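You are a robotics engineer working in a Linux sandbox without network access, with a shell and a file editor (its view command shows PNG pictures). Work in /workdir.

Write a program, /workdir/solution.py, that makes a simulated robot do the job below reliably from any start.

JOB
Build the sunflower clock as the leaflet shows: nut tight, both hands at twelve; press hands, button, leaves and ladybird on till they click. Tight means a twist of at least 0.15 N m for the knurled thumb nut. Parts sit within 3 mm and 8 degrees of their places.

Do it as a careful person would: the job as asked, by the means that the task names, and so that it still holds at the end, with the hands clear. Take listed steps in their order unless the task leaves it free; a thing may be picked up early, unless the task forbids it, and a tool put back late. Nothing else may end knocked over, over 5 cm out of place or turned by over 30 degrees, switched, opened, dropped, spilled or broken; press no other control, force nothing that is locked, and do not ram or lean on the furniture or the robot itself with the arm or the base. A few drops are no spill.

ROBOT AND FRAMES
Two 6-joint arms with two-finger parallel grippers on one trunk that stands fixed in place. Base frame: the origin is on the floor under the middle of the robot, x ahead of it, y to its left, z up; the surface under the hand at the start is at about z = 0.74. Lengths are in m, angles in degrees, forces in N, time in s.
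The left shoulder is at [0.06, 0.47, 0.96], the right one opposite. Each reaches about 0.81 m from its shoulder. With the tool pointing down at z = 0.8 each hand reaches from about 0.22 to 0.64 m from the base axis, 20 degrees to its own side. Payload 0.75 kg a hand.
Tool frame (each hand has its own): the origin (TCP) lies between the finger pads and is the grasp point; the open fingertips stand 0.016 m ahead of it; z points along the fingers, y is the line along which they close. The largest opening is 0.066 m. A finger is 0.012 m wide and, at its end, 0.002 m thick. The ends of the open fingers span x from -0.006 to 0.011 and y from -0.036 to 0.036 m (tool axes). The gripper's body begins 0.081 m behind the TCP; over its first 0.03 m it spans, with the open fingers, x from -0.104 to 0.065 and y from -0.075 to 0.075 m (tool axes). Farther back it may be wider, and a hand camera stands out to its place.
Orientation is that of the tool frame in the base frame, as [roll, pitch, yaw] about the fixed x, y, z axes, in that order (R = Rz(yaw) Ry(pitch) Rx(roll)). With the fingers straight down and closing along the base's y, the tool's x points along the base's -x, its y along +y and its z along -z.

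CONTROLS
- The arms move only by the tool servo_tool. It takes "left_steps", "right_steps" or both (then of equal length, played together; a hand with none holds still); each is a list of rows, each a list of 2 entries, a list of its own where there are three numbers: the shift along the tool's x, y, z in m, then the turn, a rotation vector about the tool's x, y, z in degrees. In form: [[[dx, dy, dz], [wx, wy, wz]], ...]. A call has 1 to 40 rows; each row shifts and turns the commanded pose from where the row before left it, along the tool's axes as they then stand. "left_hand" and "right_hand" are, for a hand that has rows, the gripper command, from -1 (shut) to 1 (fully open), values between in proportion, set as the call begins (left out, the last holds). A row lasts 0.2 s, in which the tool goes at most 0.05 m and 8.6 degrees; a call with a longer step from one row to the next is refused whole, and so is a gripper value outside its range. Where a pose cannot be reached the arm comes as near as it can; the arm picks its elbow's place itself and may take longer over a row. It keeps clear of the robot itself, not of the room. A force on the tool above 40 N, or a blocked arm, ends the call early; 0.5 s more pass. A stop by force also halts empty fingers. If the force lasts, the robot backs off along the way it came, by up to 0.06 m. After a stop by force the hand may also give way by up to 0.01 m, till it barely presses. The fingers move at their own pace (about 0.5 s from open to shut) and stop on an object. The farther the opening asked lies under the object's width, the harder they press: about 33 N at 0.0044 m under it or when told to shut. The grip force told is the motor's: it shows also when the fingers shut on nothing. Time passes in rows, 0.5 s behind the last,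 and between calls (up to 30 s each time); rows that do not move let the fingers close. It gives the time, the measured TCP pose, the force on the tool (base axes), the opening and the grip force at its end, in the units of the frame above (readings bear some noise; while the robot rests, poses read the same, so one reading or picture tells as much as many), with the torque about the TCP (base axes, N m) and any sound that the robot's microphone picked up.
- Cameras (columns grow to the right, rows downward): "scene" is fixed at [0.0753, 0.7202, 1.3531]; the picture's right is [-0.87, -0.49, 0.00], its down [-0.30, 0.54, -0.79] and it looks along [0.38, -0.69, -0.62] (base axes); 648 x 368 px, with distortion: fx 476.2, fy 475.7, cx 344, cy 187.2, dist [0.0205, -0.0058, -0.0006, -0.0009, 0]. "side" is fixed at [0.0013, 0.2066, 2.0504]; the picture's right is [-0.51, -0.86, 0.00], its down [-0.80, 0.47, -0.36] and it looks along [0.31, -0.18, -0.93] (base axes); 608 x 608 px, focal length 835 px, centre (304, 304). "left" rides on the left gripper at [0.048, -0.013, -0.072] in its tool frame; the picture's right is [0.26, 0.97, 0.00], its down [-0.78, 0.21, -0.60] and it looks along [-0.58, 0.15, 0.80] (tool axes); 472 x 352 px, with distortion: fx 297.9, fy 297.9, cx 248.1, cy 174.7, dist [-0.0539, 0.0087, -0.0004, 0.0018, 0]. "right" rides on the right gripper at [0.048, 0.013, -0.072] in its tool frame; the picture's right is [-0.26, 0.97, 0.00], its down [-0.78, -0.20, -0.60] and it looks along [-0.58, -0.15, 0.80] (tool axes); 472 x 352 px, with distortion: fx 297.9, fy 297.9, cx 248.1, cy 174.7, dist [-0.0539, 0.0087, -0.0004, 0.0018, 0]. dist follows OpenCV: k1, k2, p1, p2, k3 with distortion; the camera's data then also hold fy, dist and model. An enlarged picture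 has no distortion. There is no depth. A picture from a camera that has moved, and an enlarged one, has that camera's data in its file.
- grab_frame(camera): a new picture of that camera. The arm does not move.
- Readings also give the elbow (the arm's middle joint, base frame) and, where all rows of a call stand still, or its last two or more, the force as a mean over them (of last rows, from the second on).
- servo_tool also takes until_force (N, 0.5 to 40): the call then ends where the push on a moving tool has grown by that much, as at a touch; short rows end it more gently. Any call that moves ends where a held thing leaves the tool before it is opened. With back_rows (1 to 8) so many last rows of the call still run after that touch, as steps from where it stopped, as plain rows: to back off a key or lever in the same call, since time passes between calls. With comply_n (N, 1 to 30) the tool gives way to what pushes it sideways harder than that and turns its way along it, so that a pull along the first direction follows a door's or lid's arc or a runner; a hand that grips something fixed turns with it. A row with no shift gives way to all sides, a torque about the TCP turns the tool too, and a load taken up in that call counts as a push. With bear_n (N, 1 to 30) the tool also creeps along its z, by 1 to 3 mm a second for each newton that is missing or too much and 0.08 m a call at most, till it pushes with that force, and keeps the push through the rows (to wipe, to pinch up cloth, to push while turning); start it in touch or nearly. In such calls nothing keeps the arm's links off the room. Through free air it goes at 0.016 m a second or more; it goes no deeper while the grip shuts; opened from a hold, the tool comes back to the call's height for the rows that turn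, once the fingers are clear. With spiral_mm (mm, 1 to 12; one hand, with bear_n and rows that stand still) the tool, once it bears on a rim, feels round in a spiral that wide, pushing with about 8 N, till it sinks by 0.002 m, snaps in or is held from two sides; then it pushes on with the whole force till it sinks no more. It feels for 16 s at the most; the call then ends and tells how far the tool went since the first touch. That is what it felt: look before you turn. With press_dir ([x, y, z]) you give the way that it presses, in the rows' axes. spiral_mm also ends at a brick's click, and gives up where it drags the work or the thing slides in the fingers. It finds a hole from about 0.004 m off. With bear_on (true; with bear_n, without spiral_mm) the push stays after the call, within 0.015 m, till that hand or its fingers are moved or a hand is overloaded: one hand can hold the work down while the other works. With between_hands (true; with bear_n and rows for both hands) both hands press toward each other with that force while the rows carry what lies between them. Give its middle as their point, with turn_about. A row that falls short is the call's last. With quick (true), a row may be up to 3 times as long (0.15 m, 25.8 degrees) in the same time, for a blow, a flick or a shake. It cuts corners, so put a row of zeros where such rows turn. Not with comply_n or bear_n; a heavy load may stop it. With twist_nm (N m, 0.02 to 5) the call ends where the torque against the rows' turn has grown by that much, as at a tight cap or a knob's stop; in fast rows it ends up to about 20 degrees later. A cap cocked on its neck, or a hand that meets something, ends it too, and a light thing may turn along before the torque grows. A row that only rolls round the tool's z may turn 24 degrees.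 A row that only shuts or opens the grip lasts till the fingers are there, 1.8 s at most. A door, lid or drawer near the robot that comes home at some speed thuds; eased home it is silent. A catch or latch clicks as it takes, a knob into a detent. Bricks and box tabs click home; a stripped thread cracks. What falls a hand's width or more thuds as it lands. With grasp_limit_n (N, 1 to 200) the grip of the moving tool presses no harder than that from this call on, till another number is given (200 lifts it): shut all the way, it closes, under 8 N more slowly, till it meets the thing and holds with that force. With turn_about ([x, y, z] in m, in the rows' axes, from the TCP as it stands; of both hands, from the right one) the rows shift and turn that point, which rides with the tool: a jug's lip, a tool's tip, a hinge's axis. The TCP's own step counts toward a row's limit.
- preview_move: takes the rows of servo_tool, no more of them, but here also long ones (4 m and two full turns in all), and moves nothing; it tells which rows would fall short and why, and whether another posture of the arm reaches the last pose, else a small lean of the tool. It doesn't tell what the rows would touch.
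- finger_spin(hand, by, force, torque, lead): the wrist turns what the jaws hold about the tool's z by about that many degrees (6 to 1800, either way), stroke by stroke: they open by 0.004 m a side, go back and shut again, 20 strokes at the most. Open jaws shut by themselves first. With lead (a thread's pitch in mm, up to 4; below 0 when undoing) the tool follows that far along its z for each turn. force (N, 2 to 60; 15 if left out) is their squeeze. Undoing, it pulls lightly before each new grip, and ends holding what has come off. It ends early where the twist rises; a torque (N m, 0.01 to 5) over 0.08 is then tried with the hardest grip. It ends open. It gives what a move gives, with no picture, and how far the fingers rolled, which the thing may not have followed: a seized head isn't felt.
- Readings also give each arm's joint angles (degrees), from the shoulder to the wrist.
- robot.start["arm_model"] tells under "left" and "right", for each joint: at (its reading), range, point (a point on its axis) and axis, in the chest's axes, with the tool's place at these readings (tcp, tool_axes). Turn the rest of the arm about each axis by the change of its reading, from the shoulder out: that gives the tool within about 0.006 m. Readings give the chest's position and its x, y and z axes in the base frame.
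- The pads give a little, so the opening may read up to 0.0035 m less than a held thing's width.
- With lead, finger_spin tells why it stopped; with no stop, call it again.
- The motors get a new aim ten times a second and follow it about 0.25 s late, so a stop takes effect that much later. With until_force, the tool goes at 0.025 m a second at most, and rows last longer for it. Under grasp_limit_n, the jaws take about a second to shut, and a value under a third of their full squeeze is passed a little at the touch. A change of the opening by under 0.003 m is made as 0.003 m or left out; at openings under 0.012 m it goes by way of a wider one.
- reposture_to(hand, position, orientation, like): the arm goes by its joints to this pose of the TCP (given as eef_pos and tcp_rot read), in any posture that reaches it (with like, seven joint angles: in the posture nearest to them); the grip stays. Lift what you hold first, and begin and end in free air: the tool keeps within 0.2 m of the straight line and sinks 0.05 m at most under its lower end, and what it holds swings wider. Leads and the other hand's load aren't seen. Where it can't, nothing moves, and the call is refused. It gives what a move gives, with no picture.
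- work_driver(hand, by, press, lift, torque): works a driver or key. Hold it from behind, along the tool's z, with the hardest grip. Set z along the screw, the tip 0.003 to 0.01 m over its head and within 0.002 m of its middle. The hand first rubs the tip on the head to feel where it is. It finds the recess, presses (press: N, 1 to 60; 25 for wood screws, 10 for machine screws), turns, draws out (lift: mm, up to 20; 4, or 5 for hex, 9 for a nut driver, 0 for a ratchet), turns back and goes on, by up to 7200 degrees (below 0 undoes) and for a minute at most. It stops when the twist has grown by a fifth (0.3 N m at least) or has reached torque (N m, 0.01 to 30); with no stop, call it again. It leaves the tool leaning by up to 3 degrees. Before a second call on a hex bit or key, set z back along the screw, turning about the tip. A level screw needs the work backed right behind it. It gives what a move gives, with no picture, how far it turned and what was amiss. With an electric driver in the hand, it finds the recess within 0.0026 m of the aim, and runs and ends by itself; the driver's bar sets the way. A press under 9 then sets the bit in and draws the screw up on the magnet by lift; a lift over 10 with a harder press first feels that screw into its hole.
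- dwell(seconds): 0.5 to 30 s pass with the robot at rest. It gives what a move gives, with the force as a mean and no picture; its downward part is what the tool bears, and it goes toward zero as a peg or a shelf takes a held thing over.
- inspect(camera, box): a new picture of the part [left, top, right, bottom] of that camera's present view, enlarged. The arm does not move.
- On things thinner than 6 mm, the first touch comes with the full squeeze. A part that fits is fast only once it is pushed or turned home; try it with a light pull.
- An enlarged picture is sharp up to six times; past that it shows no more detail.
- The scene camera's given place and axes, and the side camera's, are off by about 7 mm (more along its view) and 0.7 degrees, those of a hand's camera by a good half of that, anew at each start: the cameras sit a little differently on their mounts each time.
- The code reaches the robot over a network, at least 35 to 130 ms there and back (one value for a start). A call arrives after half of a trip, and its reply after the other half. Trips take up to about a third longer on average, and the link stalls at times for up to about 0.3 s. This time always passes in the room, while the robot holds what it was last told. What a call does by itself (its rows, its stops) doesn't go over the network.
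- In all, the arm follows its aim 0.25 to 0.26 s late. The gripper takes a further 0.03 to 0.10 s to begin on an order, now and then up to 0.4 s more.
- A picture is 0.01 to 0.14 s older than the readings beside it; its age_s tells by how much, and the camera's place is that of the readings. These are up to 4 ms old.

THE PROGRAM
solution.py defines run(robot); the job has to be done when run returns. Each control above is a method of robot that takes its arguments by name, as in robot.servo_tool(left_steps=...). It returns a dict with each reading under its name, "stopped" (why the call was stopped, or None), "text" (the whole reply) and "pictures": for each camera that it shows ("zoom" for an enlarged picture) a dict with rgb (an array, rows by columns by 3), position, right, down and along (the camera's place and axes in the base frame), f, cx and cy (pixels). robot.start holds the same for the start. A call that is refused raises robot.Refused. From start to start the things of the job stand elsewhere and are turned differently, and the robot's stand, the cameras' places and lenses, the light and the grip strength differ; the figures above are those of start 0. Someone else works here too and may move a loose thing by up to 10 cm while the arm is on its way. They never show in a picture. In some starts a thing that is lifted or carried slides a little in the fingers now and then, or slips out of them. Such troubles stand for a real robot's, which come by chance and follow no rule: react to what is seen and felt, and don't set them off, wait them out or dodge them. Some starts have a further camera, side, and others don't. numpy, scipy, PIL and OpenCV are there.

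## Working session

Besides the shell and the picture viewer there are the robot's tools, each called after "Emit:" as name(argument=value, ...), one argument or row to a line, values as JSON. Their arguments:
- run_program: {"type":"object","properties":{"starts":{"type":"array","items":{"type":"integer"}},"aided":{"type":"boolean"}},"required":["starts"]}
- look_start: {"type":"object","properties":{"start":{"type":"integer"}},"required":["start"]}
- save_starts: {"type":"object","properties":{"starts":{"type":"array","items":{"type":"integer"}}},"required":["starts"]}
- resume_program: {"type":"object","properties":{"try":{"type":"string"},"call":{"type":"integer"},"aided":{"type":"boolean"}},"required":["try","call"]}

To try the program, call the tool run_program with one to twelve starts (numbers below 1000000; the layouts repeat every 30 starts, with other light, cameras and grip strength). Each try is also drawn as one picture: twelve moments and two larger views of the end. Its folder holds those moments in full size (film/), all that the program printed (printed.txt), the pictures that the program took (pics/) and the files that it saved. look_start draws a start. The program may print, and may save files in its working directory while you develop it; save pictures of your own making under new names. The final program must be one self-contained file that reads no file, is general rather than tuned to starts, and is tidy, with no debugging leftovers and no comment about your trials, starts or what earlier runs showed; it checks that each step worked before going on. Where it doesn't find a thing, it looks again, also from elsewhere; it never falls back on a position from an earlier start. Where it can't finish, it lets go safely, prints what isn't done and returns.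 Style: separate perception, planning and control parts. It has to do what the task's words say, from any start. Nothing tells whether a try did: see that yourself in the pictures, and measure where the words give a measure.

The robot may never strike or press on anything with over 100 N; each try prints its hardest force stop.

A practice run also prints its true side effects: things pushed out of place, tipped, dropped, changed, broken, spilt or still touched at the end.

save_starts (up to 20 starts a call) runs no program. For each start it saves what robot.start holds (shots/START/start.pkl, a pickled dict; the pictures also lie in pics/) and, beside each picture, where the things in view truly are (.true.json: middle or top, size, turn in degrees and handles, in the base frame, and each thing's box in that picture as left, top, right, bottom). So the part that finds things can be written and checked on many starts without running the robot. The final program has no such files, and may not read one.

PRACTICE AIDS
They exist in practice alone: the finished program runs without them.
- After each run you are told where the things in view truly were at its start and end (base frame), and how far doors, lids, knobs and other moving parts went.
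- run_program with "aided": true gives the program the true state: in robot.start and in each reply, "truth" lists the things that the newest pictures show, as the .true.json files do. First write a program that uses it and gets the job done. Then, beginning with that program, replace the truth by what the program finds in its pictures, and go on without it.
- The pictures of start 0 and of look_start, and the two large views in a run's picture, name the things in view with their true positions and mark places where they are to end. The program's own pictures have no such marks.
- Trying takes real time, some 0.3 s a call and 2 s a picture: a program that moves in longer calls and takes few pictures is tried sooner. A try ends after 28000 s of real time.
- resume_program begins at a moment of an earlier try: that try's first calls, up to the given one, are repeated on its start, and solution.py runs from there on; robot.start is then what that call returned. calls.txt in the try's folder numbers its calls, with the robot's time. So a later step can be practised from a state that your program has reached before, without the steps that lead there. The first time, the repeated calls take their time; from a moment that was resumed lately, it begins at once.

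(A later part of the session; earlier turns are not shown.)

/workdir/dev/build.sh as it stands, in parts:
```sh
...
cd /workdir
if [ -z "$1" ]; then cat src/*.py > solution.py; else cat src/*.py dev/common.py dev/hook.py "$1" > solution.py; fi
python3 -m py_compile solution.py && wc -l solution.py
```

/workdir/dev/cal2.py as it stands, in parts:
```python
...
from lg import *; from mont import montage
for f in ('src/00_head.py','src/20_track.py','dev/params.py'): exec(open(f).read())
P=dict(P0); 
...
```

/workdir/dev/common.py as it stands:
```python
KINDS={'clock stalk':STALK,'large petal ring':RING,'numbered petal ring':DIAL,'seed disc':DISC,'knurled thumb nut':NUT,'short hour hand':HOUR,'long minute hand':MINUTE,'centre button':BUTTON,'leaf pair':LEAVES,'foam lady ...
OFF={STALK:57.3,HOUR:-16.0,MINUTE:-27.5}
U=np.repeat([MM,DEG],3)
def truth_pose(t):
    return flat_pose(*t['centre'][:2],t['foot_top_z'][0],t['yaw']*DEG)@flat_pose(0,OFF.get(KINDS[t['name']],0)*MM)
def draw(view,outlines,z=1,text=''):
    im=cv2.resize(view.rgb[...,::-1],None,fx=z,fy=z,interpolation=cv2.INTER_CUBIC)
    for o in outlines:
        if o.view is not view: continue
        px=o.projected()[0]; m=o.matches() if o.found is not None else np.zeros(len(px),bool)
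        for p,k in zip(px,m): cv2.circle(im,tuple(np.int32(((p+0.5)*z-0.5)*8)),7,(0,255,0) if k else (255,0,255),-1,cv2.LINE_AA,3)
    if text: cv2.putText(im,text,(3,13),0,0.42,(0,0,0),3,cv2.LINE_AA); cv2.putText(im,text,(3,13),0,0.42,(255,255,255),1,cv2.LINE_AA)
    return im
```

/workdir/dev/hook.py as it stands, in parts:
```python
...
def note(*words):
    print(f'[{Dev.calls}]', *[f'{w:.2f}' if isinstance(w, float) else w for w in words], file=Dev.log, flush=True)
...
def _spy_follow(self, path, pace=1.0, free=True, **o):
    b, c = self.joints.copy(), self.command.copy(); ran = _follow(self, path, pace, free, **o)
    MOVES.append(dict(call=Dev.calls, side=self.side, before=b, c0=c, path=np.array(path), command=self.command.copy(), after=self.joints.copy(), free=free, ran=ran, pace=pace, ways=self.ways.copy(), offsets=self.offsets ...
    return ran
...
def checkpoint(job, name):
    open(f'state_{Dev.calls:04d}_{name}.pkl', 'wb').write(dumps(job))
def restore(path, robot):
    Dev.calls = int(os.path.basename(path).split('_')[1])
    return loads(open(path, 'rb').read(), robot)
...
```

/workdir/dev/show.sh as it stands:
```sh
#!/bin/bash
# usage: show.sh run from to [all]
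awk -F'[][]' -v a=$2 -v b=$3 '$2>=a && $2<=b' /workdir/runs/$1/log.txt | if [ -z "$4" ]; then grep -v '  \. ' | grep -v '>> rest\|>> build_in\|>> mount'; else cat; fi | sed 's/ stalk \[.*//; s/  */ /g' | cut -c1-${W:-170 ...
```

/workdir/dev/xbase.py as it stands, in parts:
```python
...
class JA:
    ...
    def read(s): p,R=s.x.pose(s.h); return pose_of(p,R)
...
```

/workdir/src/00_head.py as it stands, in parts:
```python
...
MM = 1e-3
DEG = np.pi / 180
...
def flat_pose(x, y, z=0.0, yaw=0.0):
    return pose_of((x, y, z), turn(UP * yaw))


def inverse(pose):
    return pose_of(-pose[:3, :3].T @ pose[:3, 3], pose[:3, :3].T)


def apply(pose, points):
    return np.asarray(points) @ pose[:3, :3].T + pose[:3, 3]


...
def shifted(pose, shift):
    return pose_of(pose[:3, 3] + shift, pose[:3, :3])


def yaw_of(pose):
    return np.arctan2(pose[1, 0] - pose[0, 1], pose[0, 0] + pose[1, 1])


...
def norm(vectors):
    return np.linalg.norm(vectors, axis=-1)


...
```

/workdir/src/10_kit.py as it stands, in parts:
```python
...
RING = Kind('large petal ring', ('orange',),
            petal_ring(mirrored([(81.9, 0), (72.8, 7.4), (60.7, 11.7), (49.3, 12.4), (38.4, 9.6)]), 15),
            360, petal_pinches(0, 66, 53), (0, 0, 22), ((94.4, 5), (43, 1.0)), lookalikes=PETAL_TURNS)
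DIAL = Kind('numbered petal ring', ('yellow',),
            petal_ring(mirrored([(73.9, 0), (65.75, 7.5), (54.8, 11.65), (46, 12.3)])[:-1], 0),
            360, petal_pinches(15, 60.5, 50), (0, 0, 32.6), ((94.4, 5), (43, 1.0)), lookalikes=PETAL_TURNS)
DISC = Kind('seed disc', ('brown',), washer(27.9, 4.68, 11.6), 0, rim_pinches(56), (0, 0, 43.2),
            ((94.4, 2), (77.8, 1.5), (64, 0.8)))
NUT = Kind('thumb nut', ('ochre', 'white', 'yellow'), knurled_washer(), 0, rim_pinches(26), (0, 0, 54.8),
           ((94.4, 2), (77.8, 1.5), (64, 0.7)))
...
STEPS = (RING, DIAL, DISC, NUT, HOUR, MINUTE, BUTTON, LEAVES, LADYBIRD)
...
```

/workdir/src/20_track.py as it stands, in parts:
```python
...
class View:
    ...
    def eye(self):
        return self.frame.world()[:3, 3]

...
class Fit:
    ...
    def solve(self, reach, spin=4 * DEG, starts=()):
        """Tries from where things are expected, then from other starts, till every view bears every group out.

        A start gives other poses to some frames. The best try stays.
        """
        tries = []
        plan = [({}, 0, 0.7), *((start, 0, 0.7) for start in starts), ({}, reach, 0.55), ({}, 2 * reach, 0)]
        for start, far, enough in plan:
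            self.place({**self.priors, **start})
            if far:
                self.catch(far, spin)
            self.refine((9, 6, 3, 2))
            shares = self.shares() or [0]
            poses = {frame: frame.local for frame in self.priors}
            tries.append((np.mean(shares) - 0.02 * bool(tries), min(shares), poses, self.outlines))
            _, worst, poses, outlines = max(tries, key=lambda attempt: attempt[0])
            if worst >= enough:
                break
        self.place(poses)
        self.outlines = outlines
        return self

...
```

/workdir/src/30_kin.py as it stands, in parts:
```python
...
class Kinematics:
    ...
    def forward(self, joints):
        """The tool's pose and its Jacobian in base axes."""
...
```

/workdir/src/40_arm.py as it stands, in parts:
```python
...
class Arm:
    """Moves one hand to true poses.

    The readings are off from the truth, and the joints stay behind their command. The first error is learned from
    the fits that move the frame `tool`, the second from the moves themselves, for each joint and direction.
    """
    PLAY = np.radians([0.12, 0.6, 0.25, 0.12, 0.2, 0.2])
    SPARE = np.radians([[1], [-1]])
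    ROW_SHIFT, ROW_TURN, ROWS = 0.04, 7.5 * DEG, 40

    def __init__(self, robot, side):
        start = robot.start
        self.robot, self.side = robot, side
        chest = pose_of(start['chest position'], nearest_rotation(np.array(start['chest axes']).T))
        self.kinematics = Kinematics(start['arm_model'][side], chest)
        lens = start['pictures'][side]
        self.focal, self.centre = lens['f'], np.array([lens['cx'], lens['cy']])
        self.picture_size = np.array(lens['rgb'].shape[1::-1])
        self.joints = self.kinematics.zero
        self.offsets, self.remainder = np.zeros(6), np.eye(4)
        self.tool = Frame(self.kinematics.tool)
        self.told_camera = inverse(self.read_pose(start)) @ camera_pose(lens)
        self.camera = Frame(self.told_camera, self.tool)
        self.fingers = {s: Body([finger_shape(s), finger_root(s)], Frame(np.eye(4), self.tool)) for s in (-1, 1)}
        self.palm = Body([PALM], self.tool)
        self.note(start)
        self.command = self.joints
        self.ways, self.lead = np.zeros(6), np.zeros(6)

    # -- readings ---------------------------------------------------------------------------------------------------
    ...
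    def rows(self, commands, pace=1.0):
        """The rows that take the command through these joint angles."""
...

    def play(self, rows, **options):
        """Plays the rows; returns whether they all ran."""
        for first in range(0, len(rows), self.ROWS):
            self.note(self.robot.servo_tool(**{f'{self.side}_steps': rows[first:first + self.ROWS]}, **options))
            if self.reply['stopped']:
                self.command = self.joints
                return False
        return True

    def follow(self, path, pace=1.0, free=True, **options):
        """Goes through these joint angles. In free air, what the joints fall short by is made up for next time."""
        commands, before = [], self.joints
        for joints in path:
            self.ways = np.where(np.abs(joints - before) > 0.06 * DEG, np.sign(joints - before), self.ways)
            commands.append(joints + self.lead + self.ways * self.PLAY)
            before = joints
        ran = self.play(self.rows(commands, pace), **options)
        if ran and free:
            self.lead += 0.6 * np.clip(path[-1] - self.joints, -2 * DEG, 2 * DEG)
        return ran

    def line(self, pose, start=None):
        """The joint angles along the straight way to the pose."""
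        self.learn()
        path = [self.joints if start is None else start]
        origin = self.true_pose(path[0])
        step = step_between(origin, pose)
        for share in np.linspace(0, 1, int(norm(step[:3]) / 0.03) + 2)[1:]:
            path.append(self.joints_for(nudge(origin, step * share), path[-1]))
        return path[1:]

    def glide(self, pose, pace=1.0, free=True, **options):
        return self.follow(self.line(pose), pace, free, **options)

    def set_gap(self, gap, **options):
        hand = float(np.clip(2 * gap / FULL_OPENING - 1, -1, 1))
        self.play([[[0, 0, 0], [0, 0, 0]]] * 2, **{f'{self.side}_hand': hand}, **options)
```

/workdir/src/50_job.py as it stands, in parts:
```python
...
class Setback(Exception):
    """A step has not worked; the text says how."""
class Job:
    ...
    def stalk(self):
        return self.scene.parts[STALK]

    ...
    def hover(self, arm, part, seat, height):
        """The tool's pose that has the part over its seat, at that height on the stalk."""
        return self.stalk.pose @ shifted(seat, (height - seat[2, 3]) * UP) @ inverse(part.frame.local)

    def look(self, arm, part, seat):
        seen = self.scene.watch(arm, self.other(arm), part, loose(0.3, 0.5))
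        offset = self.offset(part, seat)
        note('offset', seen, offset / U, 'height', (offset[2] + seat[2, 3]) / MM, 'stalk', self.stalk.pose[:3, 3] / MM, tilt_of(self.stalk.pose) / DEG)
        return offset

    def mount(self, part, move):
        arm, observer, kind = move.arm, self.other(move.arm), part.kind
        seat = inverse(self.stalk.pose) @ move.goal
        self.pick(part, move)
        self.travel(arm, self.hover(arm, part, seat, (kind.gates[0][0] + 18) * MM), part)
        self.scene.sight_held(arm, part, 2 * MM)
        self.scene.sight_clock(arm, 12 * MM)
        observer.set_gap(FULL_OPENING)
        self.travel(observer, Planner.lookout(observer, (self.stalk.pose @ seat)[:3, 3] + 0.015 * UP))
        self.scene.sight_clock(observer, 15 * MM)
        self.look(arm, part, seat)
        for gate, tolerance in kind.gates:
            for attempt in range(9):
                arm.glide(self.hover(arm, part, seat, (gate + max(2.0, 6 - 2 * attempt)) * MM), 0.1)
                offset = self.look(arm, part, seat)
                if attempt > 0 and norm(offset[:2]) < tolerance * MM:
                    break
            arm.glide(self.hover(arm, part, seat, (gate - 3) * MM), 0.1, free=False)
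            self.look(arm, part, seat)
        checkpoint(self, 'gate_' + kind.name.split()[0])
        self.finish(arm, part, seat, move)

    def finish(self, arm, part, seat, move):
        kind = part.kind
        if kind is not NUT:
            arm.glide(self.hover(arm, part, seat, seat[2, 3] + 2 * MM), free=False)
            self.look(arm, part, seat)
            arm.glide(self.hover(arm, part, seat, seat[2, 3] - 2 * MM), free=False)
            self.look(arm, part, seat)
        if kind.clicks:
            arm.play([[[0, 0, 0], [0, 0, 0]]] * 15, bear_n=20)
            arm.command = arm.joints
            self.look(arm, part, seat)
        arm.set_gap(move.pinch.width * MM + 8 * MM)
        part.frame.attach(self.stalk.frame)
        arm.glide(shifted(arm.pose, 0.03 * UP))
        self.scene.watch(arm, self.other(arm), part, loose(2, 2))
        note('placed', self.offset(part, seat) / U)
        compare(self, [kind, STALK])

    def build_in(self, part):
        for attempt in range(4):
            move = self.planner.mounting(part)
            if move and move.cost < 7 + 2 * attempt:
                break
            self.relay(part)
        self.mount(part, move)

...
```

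View /workdir/tmp/a.png

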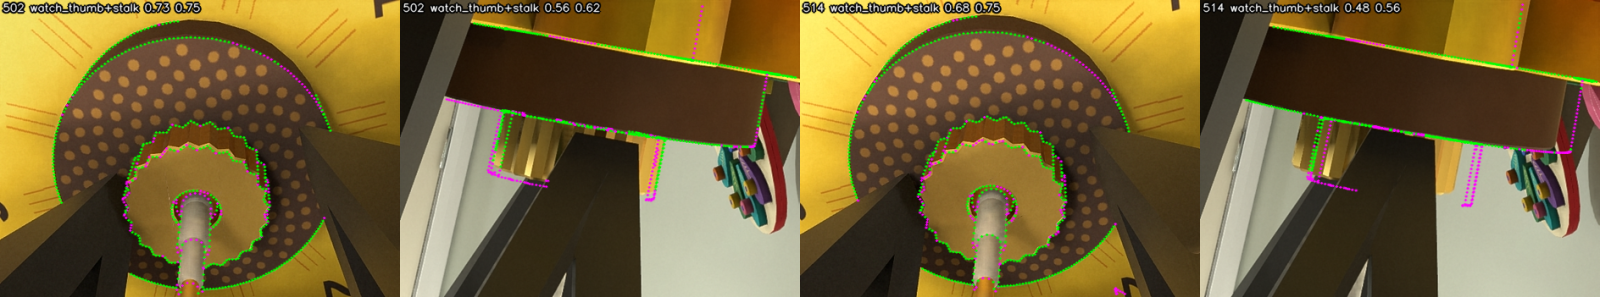

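```bash
cd /workdir; python3 - <<'E'
s=open('src/20_track.py').read()
s=s.replace("plan = [({}, 0, 0.7), *((start, 0, 0.7) for start in starts), ({}, reach, 0.55), ({}, 2 * reach, 0)]","plan = [({}, 0, 0.62), *((start, 0, 0.62) for start in starts), ({}, reach, 0.5), ({}, 2 * reach, 0)]")
open('src/20_track.py','w').write(s)

s=open('src/40_arm.py').read()
s=s.replace('''    PLAY = np.radians([0.12, 0.6, 0.25, 0.12, 0.2, 0.2])
''','''    PLAY = np.radians([0.11, 0.9, 0.33, 0.25, 0.25, 0.25])
    SAG = np.radians([0, 1.25, 0.25, 0, 0, 0])
''')
s=s.replace('''        self.command = self.joints
        self.ways, self.lead = np.zeros(6), np.zeros(6)
''','''        self.lead, self.slack = -self.SAG, self.PLAY
        self.command = self.joints + self.lead
''')
a=s.index('    def play(self'); b=s.index('    def line(self')
s=s[:a]+'''    def play(self, rows, **options):
        """Plays the rows; returns whether they all ran as given."""
        for first in range(0, len(rows), self.ROWS):
            self.note(self.robot.servo_tool(**{f'{self.side}_steps': rows[first:first + self.ROWS]}, **options))
            if self.reply['stopped']:
                self.command = self.joints
                return False
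            if 'out of reach' in self.reply['text']:
                self.command = self.joints + self.lead
                return False
        return True

    def follow(self, path, pace=1.0, free=True, **options):
        """Goes through these joint angles.

        A joint that is to move is commanded ahead by its slack; one that is not rests in the middle of it. In free
        air, what the joints fall short by is made up for next time.
        """
        commands, before, ways = [], self.joints, np.zeros(6)
        for joints in path:
            moving = np.abs(joints - before) > 0.04 * DEG
            ways, before = np.where(moving, np.sign(joints - before), ways), np.where(moving, joints, before)
            commands.append(joints + self.lead + ways * self.slack)
        ran = self.play(self.rows(commands, pace), **options)
        if ran and free:
            short = np.clip(path[-1] - self.joints, -DEG, DEG) * np.abs(ways)
            self.lead = self.lead + 0.4 * short
            self.slack = np.clip(self.slack + 0.12 * short * ways, 0.6 * self.PLAY, 1.5 * self.PLAY)
        return ran

    def levers(self, point):
        """How a point that rides on the tool moves with each joint."""
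        pose, jacobian = self.kinematics.forward(self.joints + self.offsets)
        return jacobian[:3] + np.cross(jacobian[3:].T, point - pose[:3, 3]).T

    def dip_way(self, point):
        """How the point moves for each metre that the shoulder alone lowers it."""
        lever = self.levers(point)[:, 1]
        return -lever / lever[2]

    def dip(self, point, depth, free=True):
        """Lowers the point by the shoulder alone, which leaves out the scatter of the other joints."""
        self.follow([self.joints - np.eye(6)[1] * depth / self.levers(point)[2, 1]], 0.06, free)

    def trim(self, point, shift, tolerance):
        """Shifts the point sideways by the two wrist joints, whose steps are the finest."""
        local, goal = apply(inverse(self.pose), point), point + shift
        for _ in range(5):
            point = apply(self.pose, local)
            levers = self.levers(point)[:2, 3:5]
            if norm((goal - point)[:2]) < tolerance:
                break
            step = np.linalg.solve(levers, (goal - point)[:2])
            step *= np.abs(step) * norm(levers.T) > 0.5 * tolerance
            self.follow([self.joints + np.r_[0, 0, 0, step, 0]])

'''+s[b:]
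open('src/40_arm.py','w').write(s)

s=open('src/10_kit.py').read()
s=s.replace("(0, 0, 32.6)","(0, 0, 33)").replace("(0, 0, 43.2)","(0, 0, 44)").replace("(0, 0, 54.8)","(0, 0, 56)")
open('src/10_kit.py','w').write(s)

s=open('src/50_job.py').read()
a=s.index('        for gate, tolerance in kind.gates:'); b=s.index('    def finish(')
s=s[:a]+'''        for gate, tolerance in kind.gates:
            self.pass_gate(arm, part, seat, gate * MM, tolerance * MM)
        checkpoint(self, 'gate_' + kind.name.split()[0])
        self.finish(arm, part, seat, move)

    def pass_gate(self, arm, part, seat, gate, tolerance):
        for attempt in range(10):
            self.aim(arm, part, seat, gate, tolerance)
            above = self.offset(part, seat)[2] + seat[2, 3] - gate
            arm.dip(part.pose[:3, 3], above + 3.5 * MM, free=False)
            offset = self.look(arm, part, seat)
            if offset[2] + seat[2, 3] < gate - 1.2 * MM:
                note('PASSED', gate / MM, attempt)
                return
            arm.dip(part.pose[:3, 3], -3.5 * MM, free=False)
            self.look(arm, part, seat)
        raise Setback('does not go on')

    def aim(self, arm, part, seat, gate, tolerance):
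        for _ in range(8):
            hole, offset = part.pose[:3, 3], self.offset(part, seat)
            above = offset[2] + seat[2, 3] - gate
            way = arm.dip_way(hole)
            miss = hole + above * way - apply(self.stalk.pose, np.r_[seat[:2, 3], gate])
            note('miss', miss[:2] / MM, 'above', above / MM)
            if not 0.8 * MM < above < 6 * MM or norm(miss) > 3 * MM or np.abs(offset[3:]).max() > 2.5 * DEG:
                higher = 3 * MM if above < 12 * MM else 5 * MM
                arm.glide(shifted(self.hover(arm, part, seat, gate), -higher * way), 0.2)
            elif norm(miss) > 0.7 * tolerance:
                arm.trim(hole, -miss, 0.5 * tolerance)
            else:
                return
            self.look(arm, part, seat)

'''+s[b:]
s=s.replace('''            arm.play([[[0, 0, 0], [0, 0, 0]]] * 15, bear_n=20)
            arm.command = arm.joints
''','''            arm.play([[[0, 0, 0], [0, 0, 0]]] * 15, bear_n=20)
            arm.command = arm.joints + arm.lead
''')
open('src/50_job.py','w').write(s)
s=open('dev/hook.py').read()
s=s.replace("ways=self.ways.copy(), ","lead=self.lead.copy(), ")
open('dev/hook.py','w').write(s)
E
cat dev/xnut.py > dev/x3.py; cat >> dev/x3.py <<'E'
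def experiment(robot):
    job = restore('/workdir/runs/021_start3/state_0581_nut.pkl', robot)
    for a in job.arms: a.slack = Arm.PLAY
    for k in (RING, DIAL, DISC, NUT): job.scene.parts[k].frame.local = flat_pose(*job.scene.parts[k].frame.local[:2, 3], k.seat[2] * MM, yaw_of(job.scene.parts[k].frame.local))
    for kind in STEPS[4:7]:
        job.build_in(job.scene.parts[kind]); checkpoint(job, kind.name.split()[0])
E
dev/build.sh dev/x3.py
```

```text
1908 solution.py
```

Emit:
resume_program(
  try="021_start3",
  call=581,
  aided=true,
)

```text
start 3: the program ran to its end; ended at 880 s after 328 calls; force stops 0; side effects: none; picture: runs/022_start3/film.png
truly, at the start (base frame, m): clock stalk middle [0.373, 0.063, 0.787], turned -95.0 degrees; large petal ring middle [0.411, 0.26, 0.745], turned 81.0 degrees; numbered petal ring middle [0.491, -0.115, 0.745], turned 167.0 degrees; seed disc middle [0.554, 0.093, 0.746], turned 77.0 degrees; knurled thumb nut middle [0.347, -0.049, 0.745], turned -138.0 degrees; short hour hand middle [0.303, -0.127, 0.745], turned -10.0 degrees; long minute hand middle [0.291, -0.206, 0.745], turned 133.0 degrees; centre button middle [0.285, -0.028, 0.747], turned 41.0 degrees; leaf pair middle [0.238, 0.227, 0.746], turned -108.0 degrees; foam ladybird middle [0.302, 0.392, 0.749], turned 83.0 degrees; spire middle [0.282, 0.435, 0.758], turned -90.0 degrees
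truly, at the end (base frame, m): clock stalk middle [0.317, 0.073, 0.787], turned -171.0 degrees; large petal ring middle [0.326, 0.017, 0.767], turned -171.0 degrees; numbered petal ring middle [0.326, 0.017, 0.778], turned -172.0 degrees; seed disc middle [0.327, 0.017, 0.79], turned -56.0 degrees; knurled thumb nut middle [0.326, 0.016, 0.801], turned -77.0 degrees; short hour hand middle [0.328, 0.0, 0.814], turned -172.0 degrees; long minute hand middle [0.331, -0.011, 0.824], turned -170.0 degrees; centre button middle [0.322, 0.007, 0.835], turned -95.0 degrees; leaf pair middle [0.238, 0.227, 0.746], turned -108.0 degrees; foam ladybird middle [0.302, 0.392, 0.749], turned 83.0 degrees; spire middle [0.282, 0.435, 0.758], turned -90.0 degrees; onion dome middle [0.332, 0.505, 0.77], turned -90.0 degrees; pavilion roof middle [0.482, 0.495, 0.763], turned -86.0 degrees; leaflet middle [0.754, 0.036, 0.873], turned -93.0 degrees
calls 909 real 417 cpu 108
```

```bash
cd /workdir; dev/show.sh 022_start3 581 1200 | grep -v '~' | cut -c1-110 | head -120; grep -n 'heard\|bear' runs/022_start3/log.txt | cut -c1-300
```

```text
[581] >> pick hour hand right tilt 0 cost 2.3
[590] grip error [-1.2 -0.23 -1.59]
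[592] grip error [-0.4 0.2 -0.99]
[593] gap 16.30 18
[594] hold [ 0.33 1.15 -1.98 0.59 0.09 -0.07]
[596] hold [ 0.36 1.27 -2.08 0.99 0.03 -0.2 ]
[602] ? FAILED sight_clock_stalk 0.11 tries 3
[604] ? FAILED watch_hour+stalk 0.75 0.71 0.02 0.03 tries 3
[604] offset False [ 7.48 8.21 40.59 0.24 -0.58 1.95] height 106.59
[604] miss [ -7.19 -11.7 ] above 12.19
[607] ? FAILED watch_hour+stalk 0.76 0.65 0.01 0.02 tries 3
[607] offset False [ 0.22 2.53 30.82 0.69 -0.27 -0.27] height 96.82
[607] miss [-0.05 -3.02] above 2.42
[610] ? FAILED watch_hour+stalk 0.80 0.61 0.16 0.03 tries 3
[610] offset False [-1.34 -0.48 30.96 -0.16 0.16 0.03] height 96.96
[610] miss [0.95 0.2 ] above 2.56
[616] ? FAILED watch_hour+stalk 0.82 0.63 0.13 0.04 tries 3
[616] offset False [-0.77 0.35 29.47 -0.02 0.12 -0.07] height 95.47
[616] miss [ 0.7 -0.43] above 1.07
[619] ? FAILED watch_hour+stalk 0.75 0.60 0.01 0.04 tries 3
[619] offset False [ 2.36 2.87 21.74 0.62 -0.64 -0.08] height 87.74
[619] PASSED 94.40 0
[619] miss [-1.76 -3.14] above -0.46
[622] ? FAILED watch_hour+stalk 0.77 0.65 0.08 0.04 tries 3
[622] offset False [ 0.69 1.21 21.93 0.21 -0.3 -0.07] height 87.93
[622] miss [-0.44 -1.26] above -0.27
[625] ? FAILED watch_hour+stalk 0.79 0.65 0.11 0.04 tries 3
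[625] offset False [-0.8 -0.53 26.57 -0.37 0.23 -0.09] height 92.57
[625] miss [ 0.19 -0.24] above 4.37
[628] ? FAILED watch_hour+stalk 0.74 0.65 0.01 0.04 tries 3
[628] offset False [-0.23 0.51 20.62 0.02 -0.08 -0.07] height 86.62
[628] PASSED 88.20 0
[628] miss [-0.75 -2.37] above 8.82
[631] ? FAILED watch_hour+stalk 0.80 0.60 0.01 0.02 tries 3
[631] offset False [-0.15 0.89 14.89 0.12 -0.16 -0.11] height 80.89
[631] miss [-0.09 -1.55] above 3.09
[638] ? FAILED watch_hour+stalk 0.73 0.56 0.09 0.05 tries 3
[638] offset False [-2.97 -0.89 14.65 -0.36 0.56 -0.3 ] height 80.65
[638] miss [2.4 0.76] above 2.85
[645] ? FAILED watch_hour+stalk 0.70 0.59 0.04 0.04 tries 3
[645] offset False [-1.44 -0.52 14.69 -0.36 -0.04 -0.66] height 80.69
[645] miss [0.96 0.11] above 2.89
[652] ? FAILED watch_hour+stalk 0.76 0.64 0.04 0.03 tries 3
[652] offset False [ 0.08 1.55 14.62 -0.12 -0.62 -0.87] height 80.62
[652] miss [-0.17 -2.18] above 2.82
[659] ? FAILED watch_hour+stalk 0.74 0.61 0.03 0.02 tries 3
[659] offset False [ 0.6 1.26 13.13 -0.39 -0.7 -1.84] height 79.13
[659] miss [-0.54 -1.65] above 1.33
[666] ? FAILED watch_hour+stalk 0.72 0.57 0.01 0.02 tries 3
[666] offset False [-0.16 1.64 13.63 -0.31 -0.5 -2.13] height 79.63
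[666] miss [ 0.21 -2.01] above 1.83
[673] ? FAILED watch_hour+stalk 0.76 0.63 0.04 0.03 tries 3
[673] offset False [-0.54 0.57 14. -0.62 -0.51 -2.4 ] height 80.00
[673] miss [ 0.35 -0.97] above 2.20
[680] ? FAILED watch_hour+stalk 0.81 0.67 0.00 0.04 tries 3
[680] offset False [ 0. -0.17 14.49 -0.8 -0.62 -3.1 ] height 80.49
[683] ? FAILED watch_hour+stalk 0.80 0.55 0.05 0.02 tries 3
[683] offset False [ 1.14 1.92 6.54 -0.21 -1.08 -3.15] height 72.54
[683] PASSED 77.80 0
[686] ? FAILED watch_hour+stalk 0.80 0.59 0.01 0.07 tries 3
[686] offset False [-3.37 0.15 3.81 -0.43 0.33 -0.48] height 69.81
[689] ? FAILED watch_hour+stalk 0.86 0.57 0.07 0.04 tries 3
[689] offset False [-3.45 -0.01 2.1 -0.53 0.45 -0.39] height 68.10
[692] ? FAILED watch_hour+stalk 0.88 0.60 0.01 0.08 tries 3
[692] offset False [-5.48 -2.8 1.23 -1.35 1.18 -0.2 ] height 67.23
[696] ? FAILED watch_hour+stalk 0.17 0.54 0.18 0.03 tries 3
[696] placed [-5.3 -4.37 1.31 -1.4 1.19 -0.18]
[696] clock stalk cert 1.00 [-2.72 -1.37 0. ] 0.1 at 696 [0.31, 0.06, 0.787] [0.74, 0.835] tilt 0
[696] short hour hand cert 1.00 [ 2.18 3.63 -1.69] 1.0 at 696 [0.322, -0.012, 0.814] [0.809, 0.818] tilt 0
[696] >> pick minute hand right tilt 0 cost 1.6
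[706] grip error [7.22 0.6 2.82]
[708] grip error [-3.13 -0.55 0.88]
[710] grip error [0.47 1.45 1.4 ]
[712] grip error [1.7 0.21 1.89]
[713] gap 16.30 18
[714] hold [-0.35 -2.63 0.46 -1.14 -0.09 0.17]
[716] hold [-0.51 -4.38 -1.7 -3.59 -3.33 0.83]
[722] ? FAILED sight_clock_stalk 0.11 tries 3
[724] ? FAILED watch_minute+stalk 0.90 0.64 0.01 0.02 tries 3
[724] offset False [ 8.72 0.48 32.23 1.75 2.86 0.81] height 110.23
[724] miss [-9.95 -4.86] above 15.83
[727] ? FAILED watch_minute+stalk 0.91 0.60 0.13 0.02 tries 3
[727] offset False [ 3.02 0.2 20.48 -0.01 -0.72 0.03] height 98.48
[727] miss [-3.38 -1.51] above 4.08
[730] ? FAILED watch_minute+stalk 0.89 0.58 0.04 0.02 tries 3
[730] offset False [ 0.29 -1.38 20.18 -0.36 -0.05 0.05] height 98.18
[730] miss [-0.91 0.56] above 3.78
[734] ? FAILED watch_minute+stalk 0.92 0.59 0.05 0.02 tries 3
[734] offset False [ 1. -0.51 19.58 -0.15 -0.21 -0.01] height 97.58
[734] miss [-1.41 -0.3 ] above 3.18
[741] ? FAILED watch_minute+stalk 0.89 0.63 0.03 0.01 tries 3
[741] offset False [ 2.8 -0.16 14.97 -0.11 -0.18 -0.32] height 92.97
[741] miss [-2.63 -0.01] above -1.43
[744] ? FAILED watch_minute+stalk 0.78 0.59 0.06 0.01 tries 3
[744] offset False [ 2.21 1.07 16.57 0.26 -0.11 0.09] height 94.57
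[744] miss [-2.02 -1.46] above 0.17
[747] ? FAILED watch_minute+stalk 0.88 0.58 0.04 0.01 tries 3
[747] offset False [ 2.23 0.51 18.67 0.23 -0.28 0.04] height 96.67
[747] miss [-2.36 -1.34] above 2.27
[751] ? FAILED watch_minute+stalk 0.85 0.49 0.04 0.02 tries 3
[751] offset False [ 1.06 -0.16 18.62 0.1 -0.01 -0.02] height 96.62
[751] miss [-1.32 -0.47] above 2.22
[758] ? FAILED watch_minute+stalk 0.90 0.59 0.04 0.01 tries 3
[758] offset False [ 1.89 0.5 19.01 0.31 -0.2 -0.19] height 97.01
[761] ? FAILED watch_minute+stalk 0.89 0.64 0.04 0.05 tries 3
[761] offset False [ 2.91 0.64 13.37 0.57 -0.55 -0.2 ] height 91.37
[761] PASSED 94.40 0
[761] miss [-3.12 -1.79] above 3.17
[764] ? FAILED watch_minute+stalk 0.85 0.62 0.04 0.02 tries 3
[764] offset False [ 0.17 -2.31 12.77 -0.27 0.13 -0.17] height 90.77
[764] miss [-0.84 1.71] above 2.57
[771] ? FAILED watch_minute+stalk 0.86 0.61 0.05 0.05 tries 3
[771] offset False [ 1.29 0.33 12.75 0.46 -0.07 -0.23] height 90.75
[771] miss [-1.51 -1.09] above 2.55
[778] ? FAILED watch_minute+stalk 0.88 0.62 0.04 0.05 tries 3
[778] offset False [ 1.35 -0.75 13.14 0.22 -0.08 -0.41] height 91.14
[778] miss [-1.78 -0.1 ] above 2.94
[785] ? FAILED watch_minute+stalk 0.86 0.59 0.06 0.05 tries 3
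[785] offset False [ 0.87 -0.75 13.72 0.24 -0.08 -0.49] height 91.72
[785] miss [-1.37 -0.15] above 3.52
136:[690]   . servo_ r 15 {'bear_n': 20} t 652.40 F [-0.3, -1.4, 19.9] [-0.48, -1.89, 19.36] M [-0.14, 0.16, -0.01] gap 16.70  heard: snap
300:[823]   . servo_ r 15 {'bear_n': 20} t 786.50 F [-2.8, -4.4, 21.7] [-2.1, -2.92, 18.84] M [-0.26, 0.17, -0.03] gap 16.90  heard: snap
402:[903]   . servo_ r 15 {'bear_n': 20} t 874.40 F [-1.1, -2.3, 20.8] [-1.1, -1.78, 19.23] M [-0.25, 0.09, -0.05] gap 13.70  
```

```bash
cd /workdir; ls; wc -l src/* dev/*; cat dev/build.sh
```

```text
__pycache__
dev
pics
runs
shots
solution.py
src
start0
tmp
   248 src/00_head.py
   169 src/10_kit.py
   316 src/20_track.py
   126 src/22_colour.py
   153 src/25_scene.py
    75 src/30_kin.py
   253 src/35_plan.py
   181 src/40_arm.py
   219 src/50_job.py
     0 dev/F.json
     0 dev/P.json
    18 dev/a4.py
    35 dev/an.py
     5 dev/build.sh
    19 dev/cal1.py
    76 dev/cal2.py
    46 dev/calib.py
    13 dev/common.py
    18 dev/e1.py
    13 dev/e2.py
    33 dev/e3.py
    16 dev/e4.py
    26 dev/e5.py
   124 dev/hook.py
     7 dev/lay.py
     7 dev/lg.py
    12 dev/mont.py
    29 dev/nw.py
    10 dev/ov.py
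    59 dev/params.py
    14 dev/plot.py
     3 dev/show.sh
   242 dev/track_old.py
    12 dev/x1.py
    12 dev/x2.py
    31 dev/x3.py
    21 dev/x4.py
    62 dev/xbase.py
    25 dev/xnut.py
  2728 total
#!/bin/bash
# usage: dev/build.sh [experiment.py]
cd /workdir
if [ -z "$1" ]; then cat src/*.py > solution.py; else cat src/*.py dev/common.py dev/hook.py "$1" > solution.py; fi
python3 -m py_compile solution.py && wc -l solution.py
```

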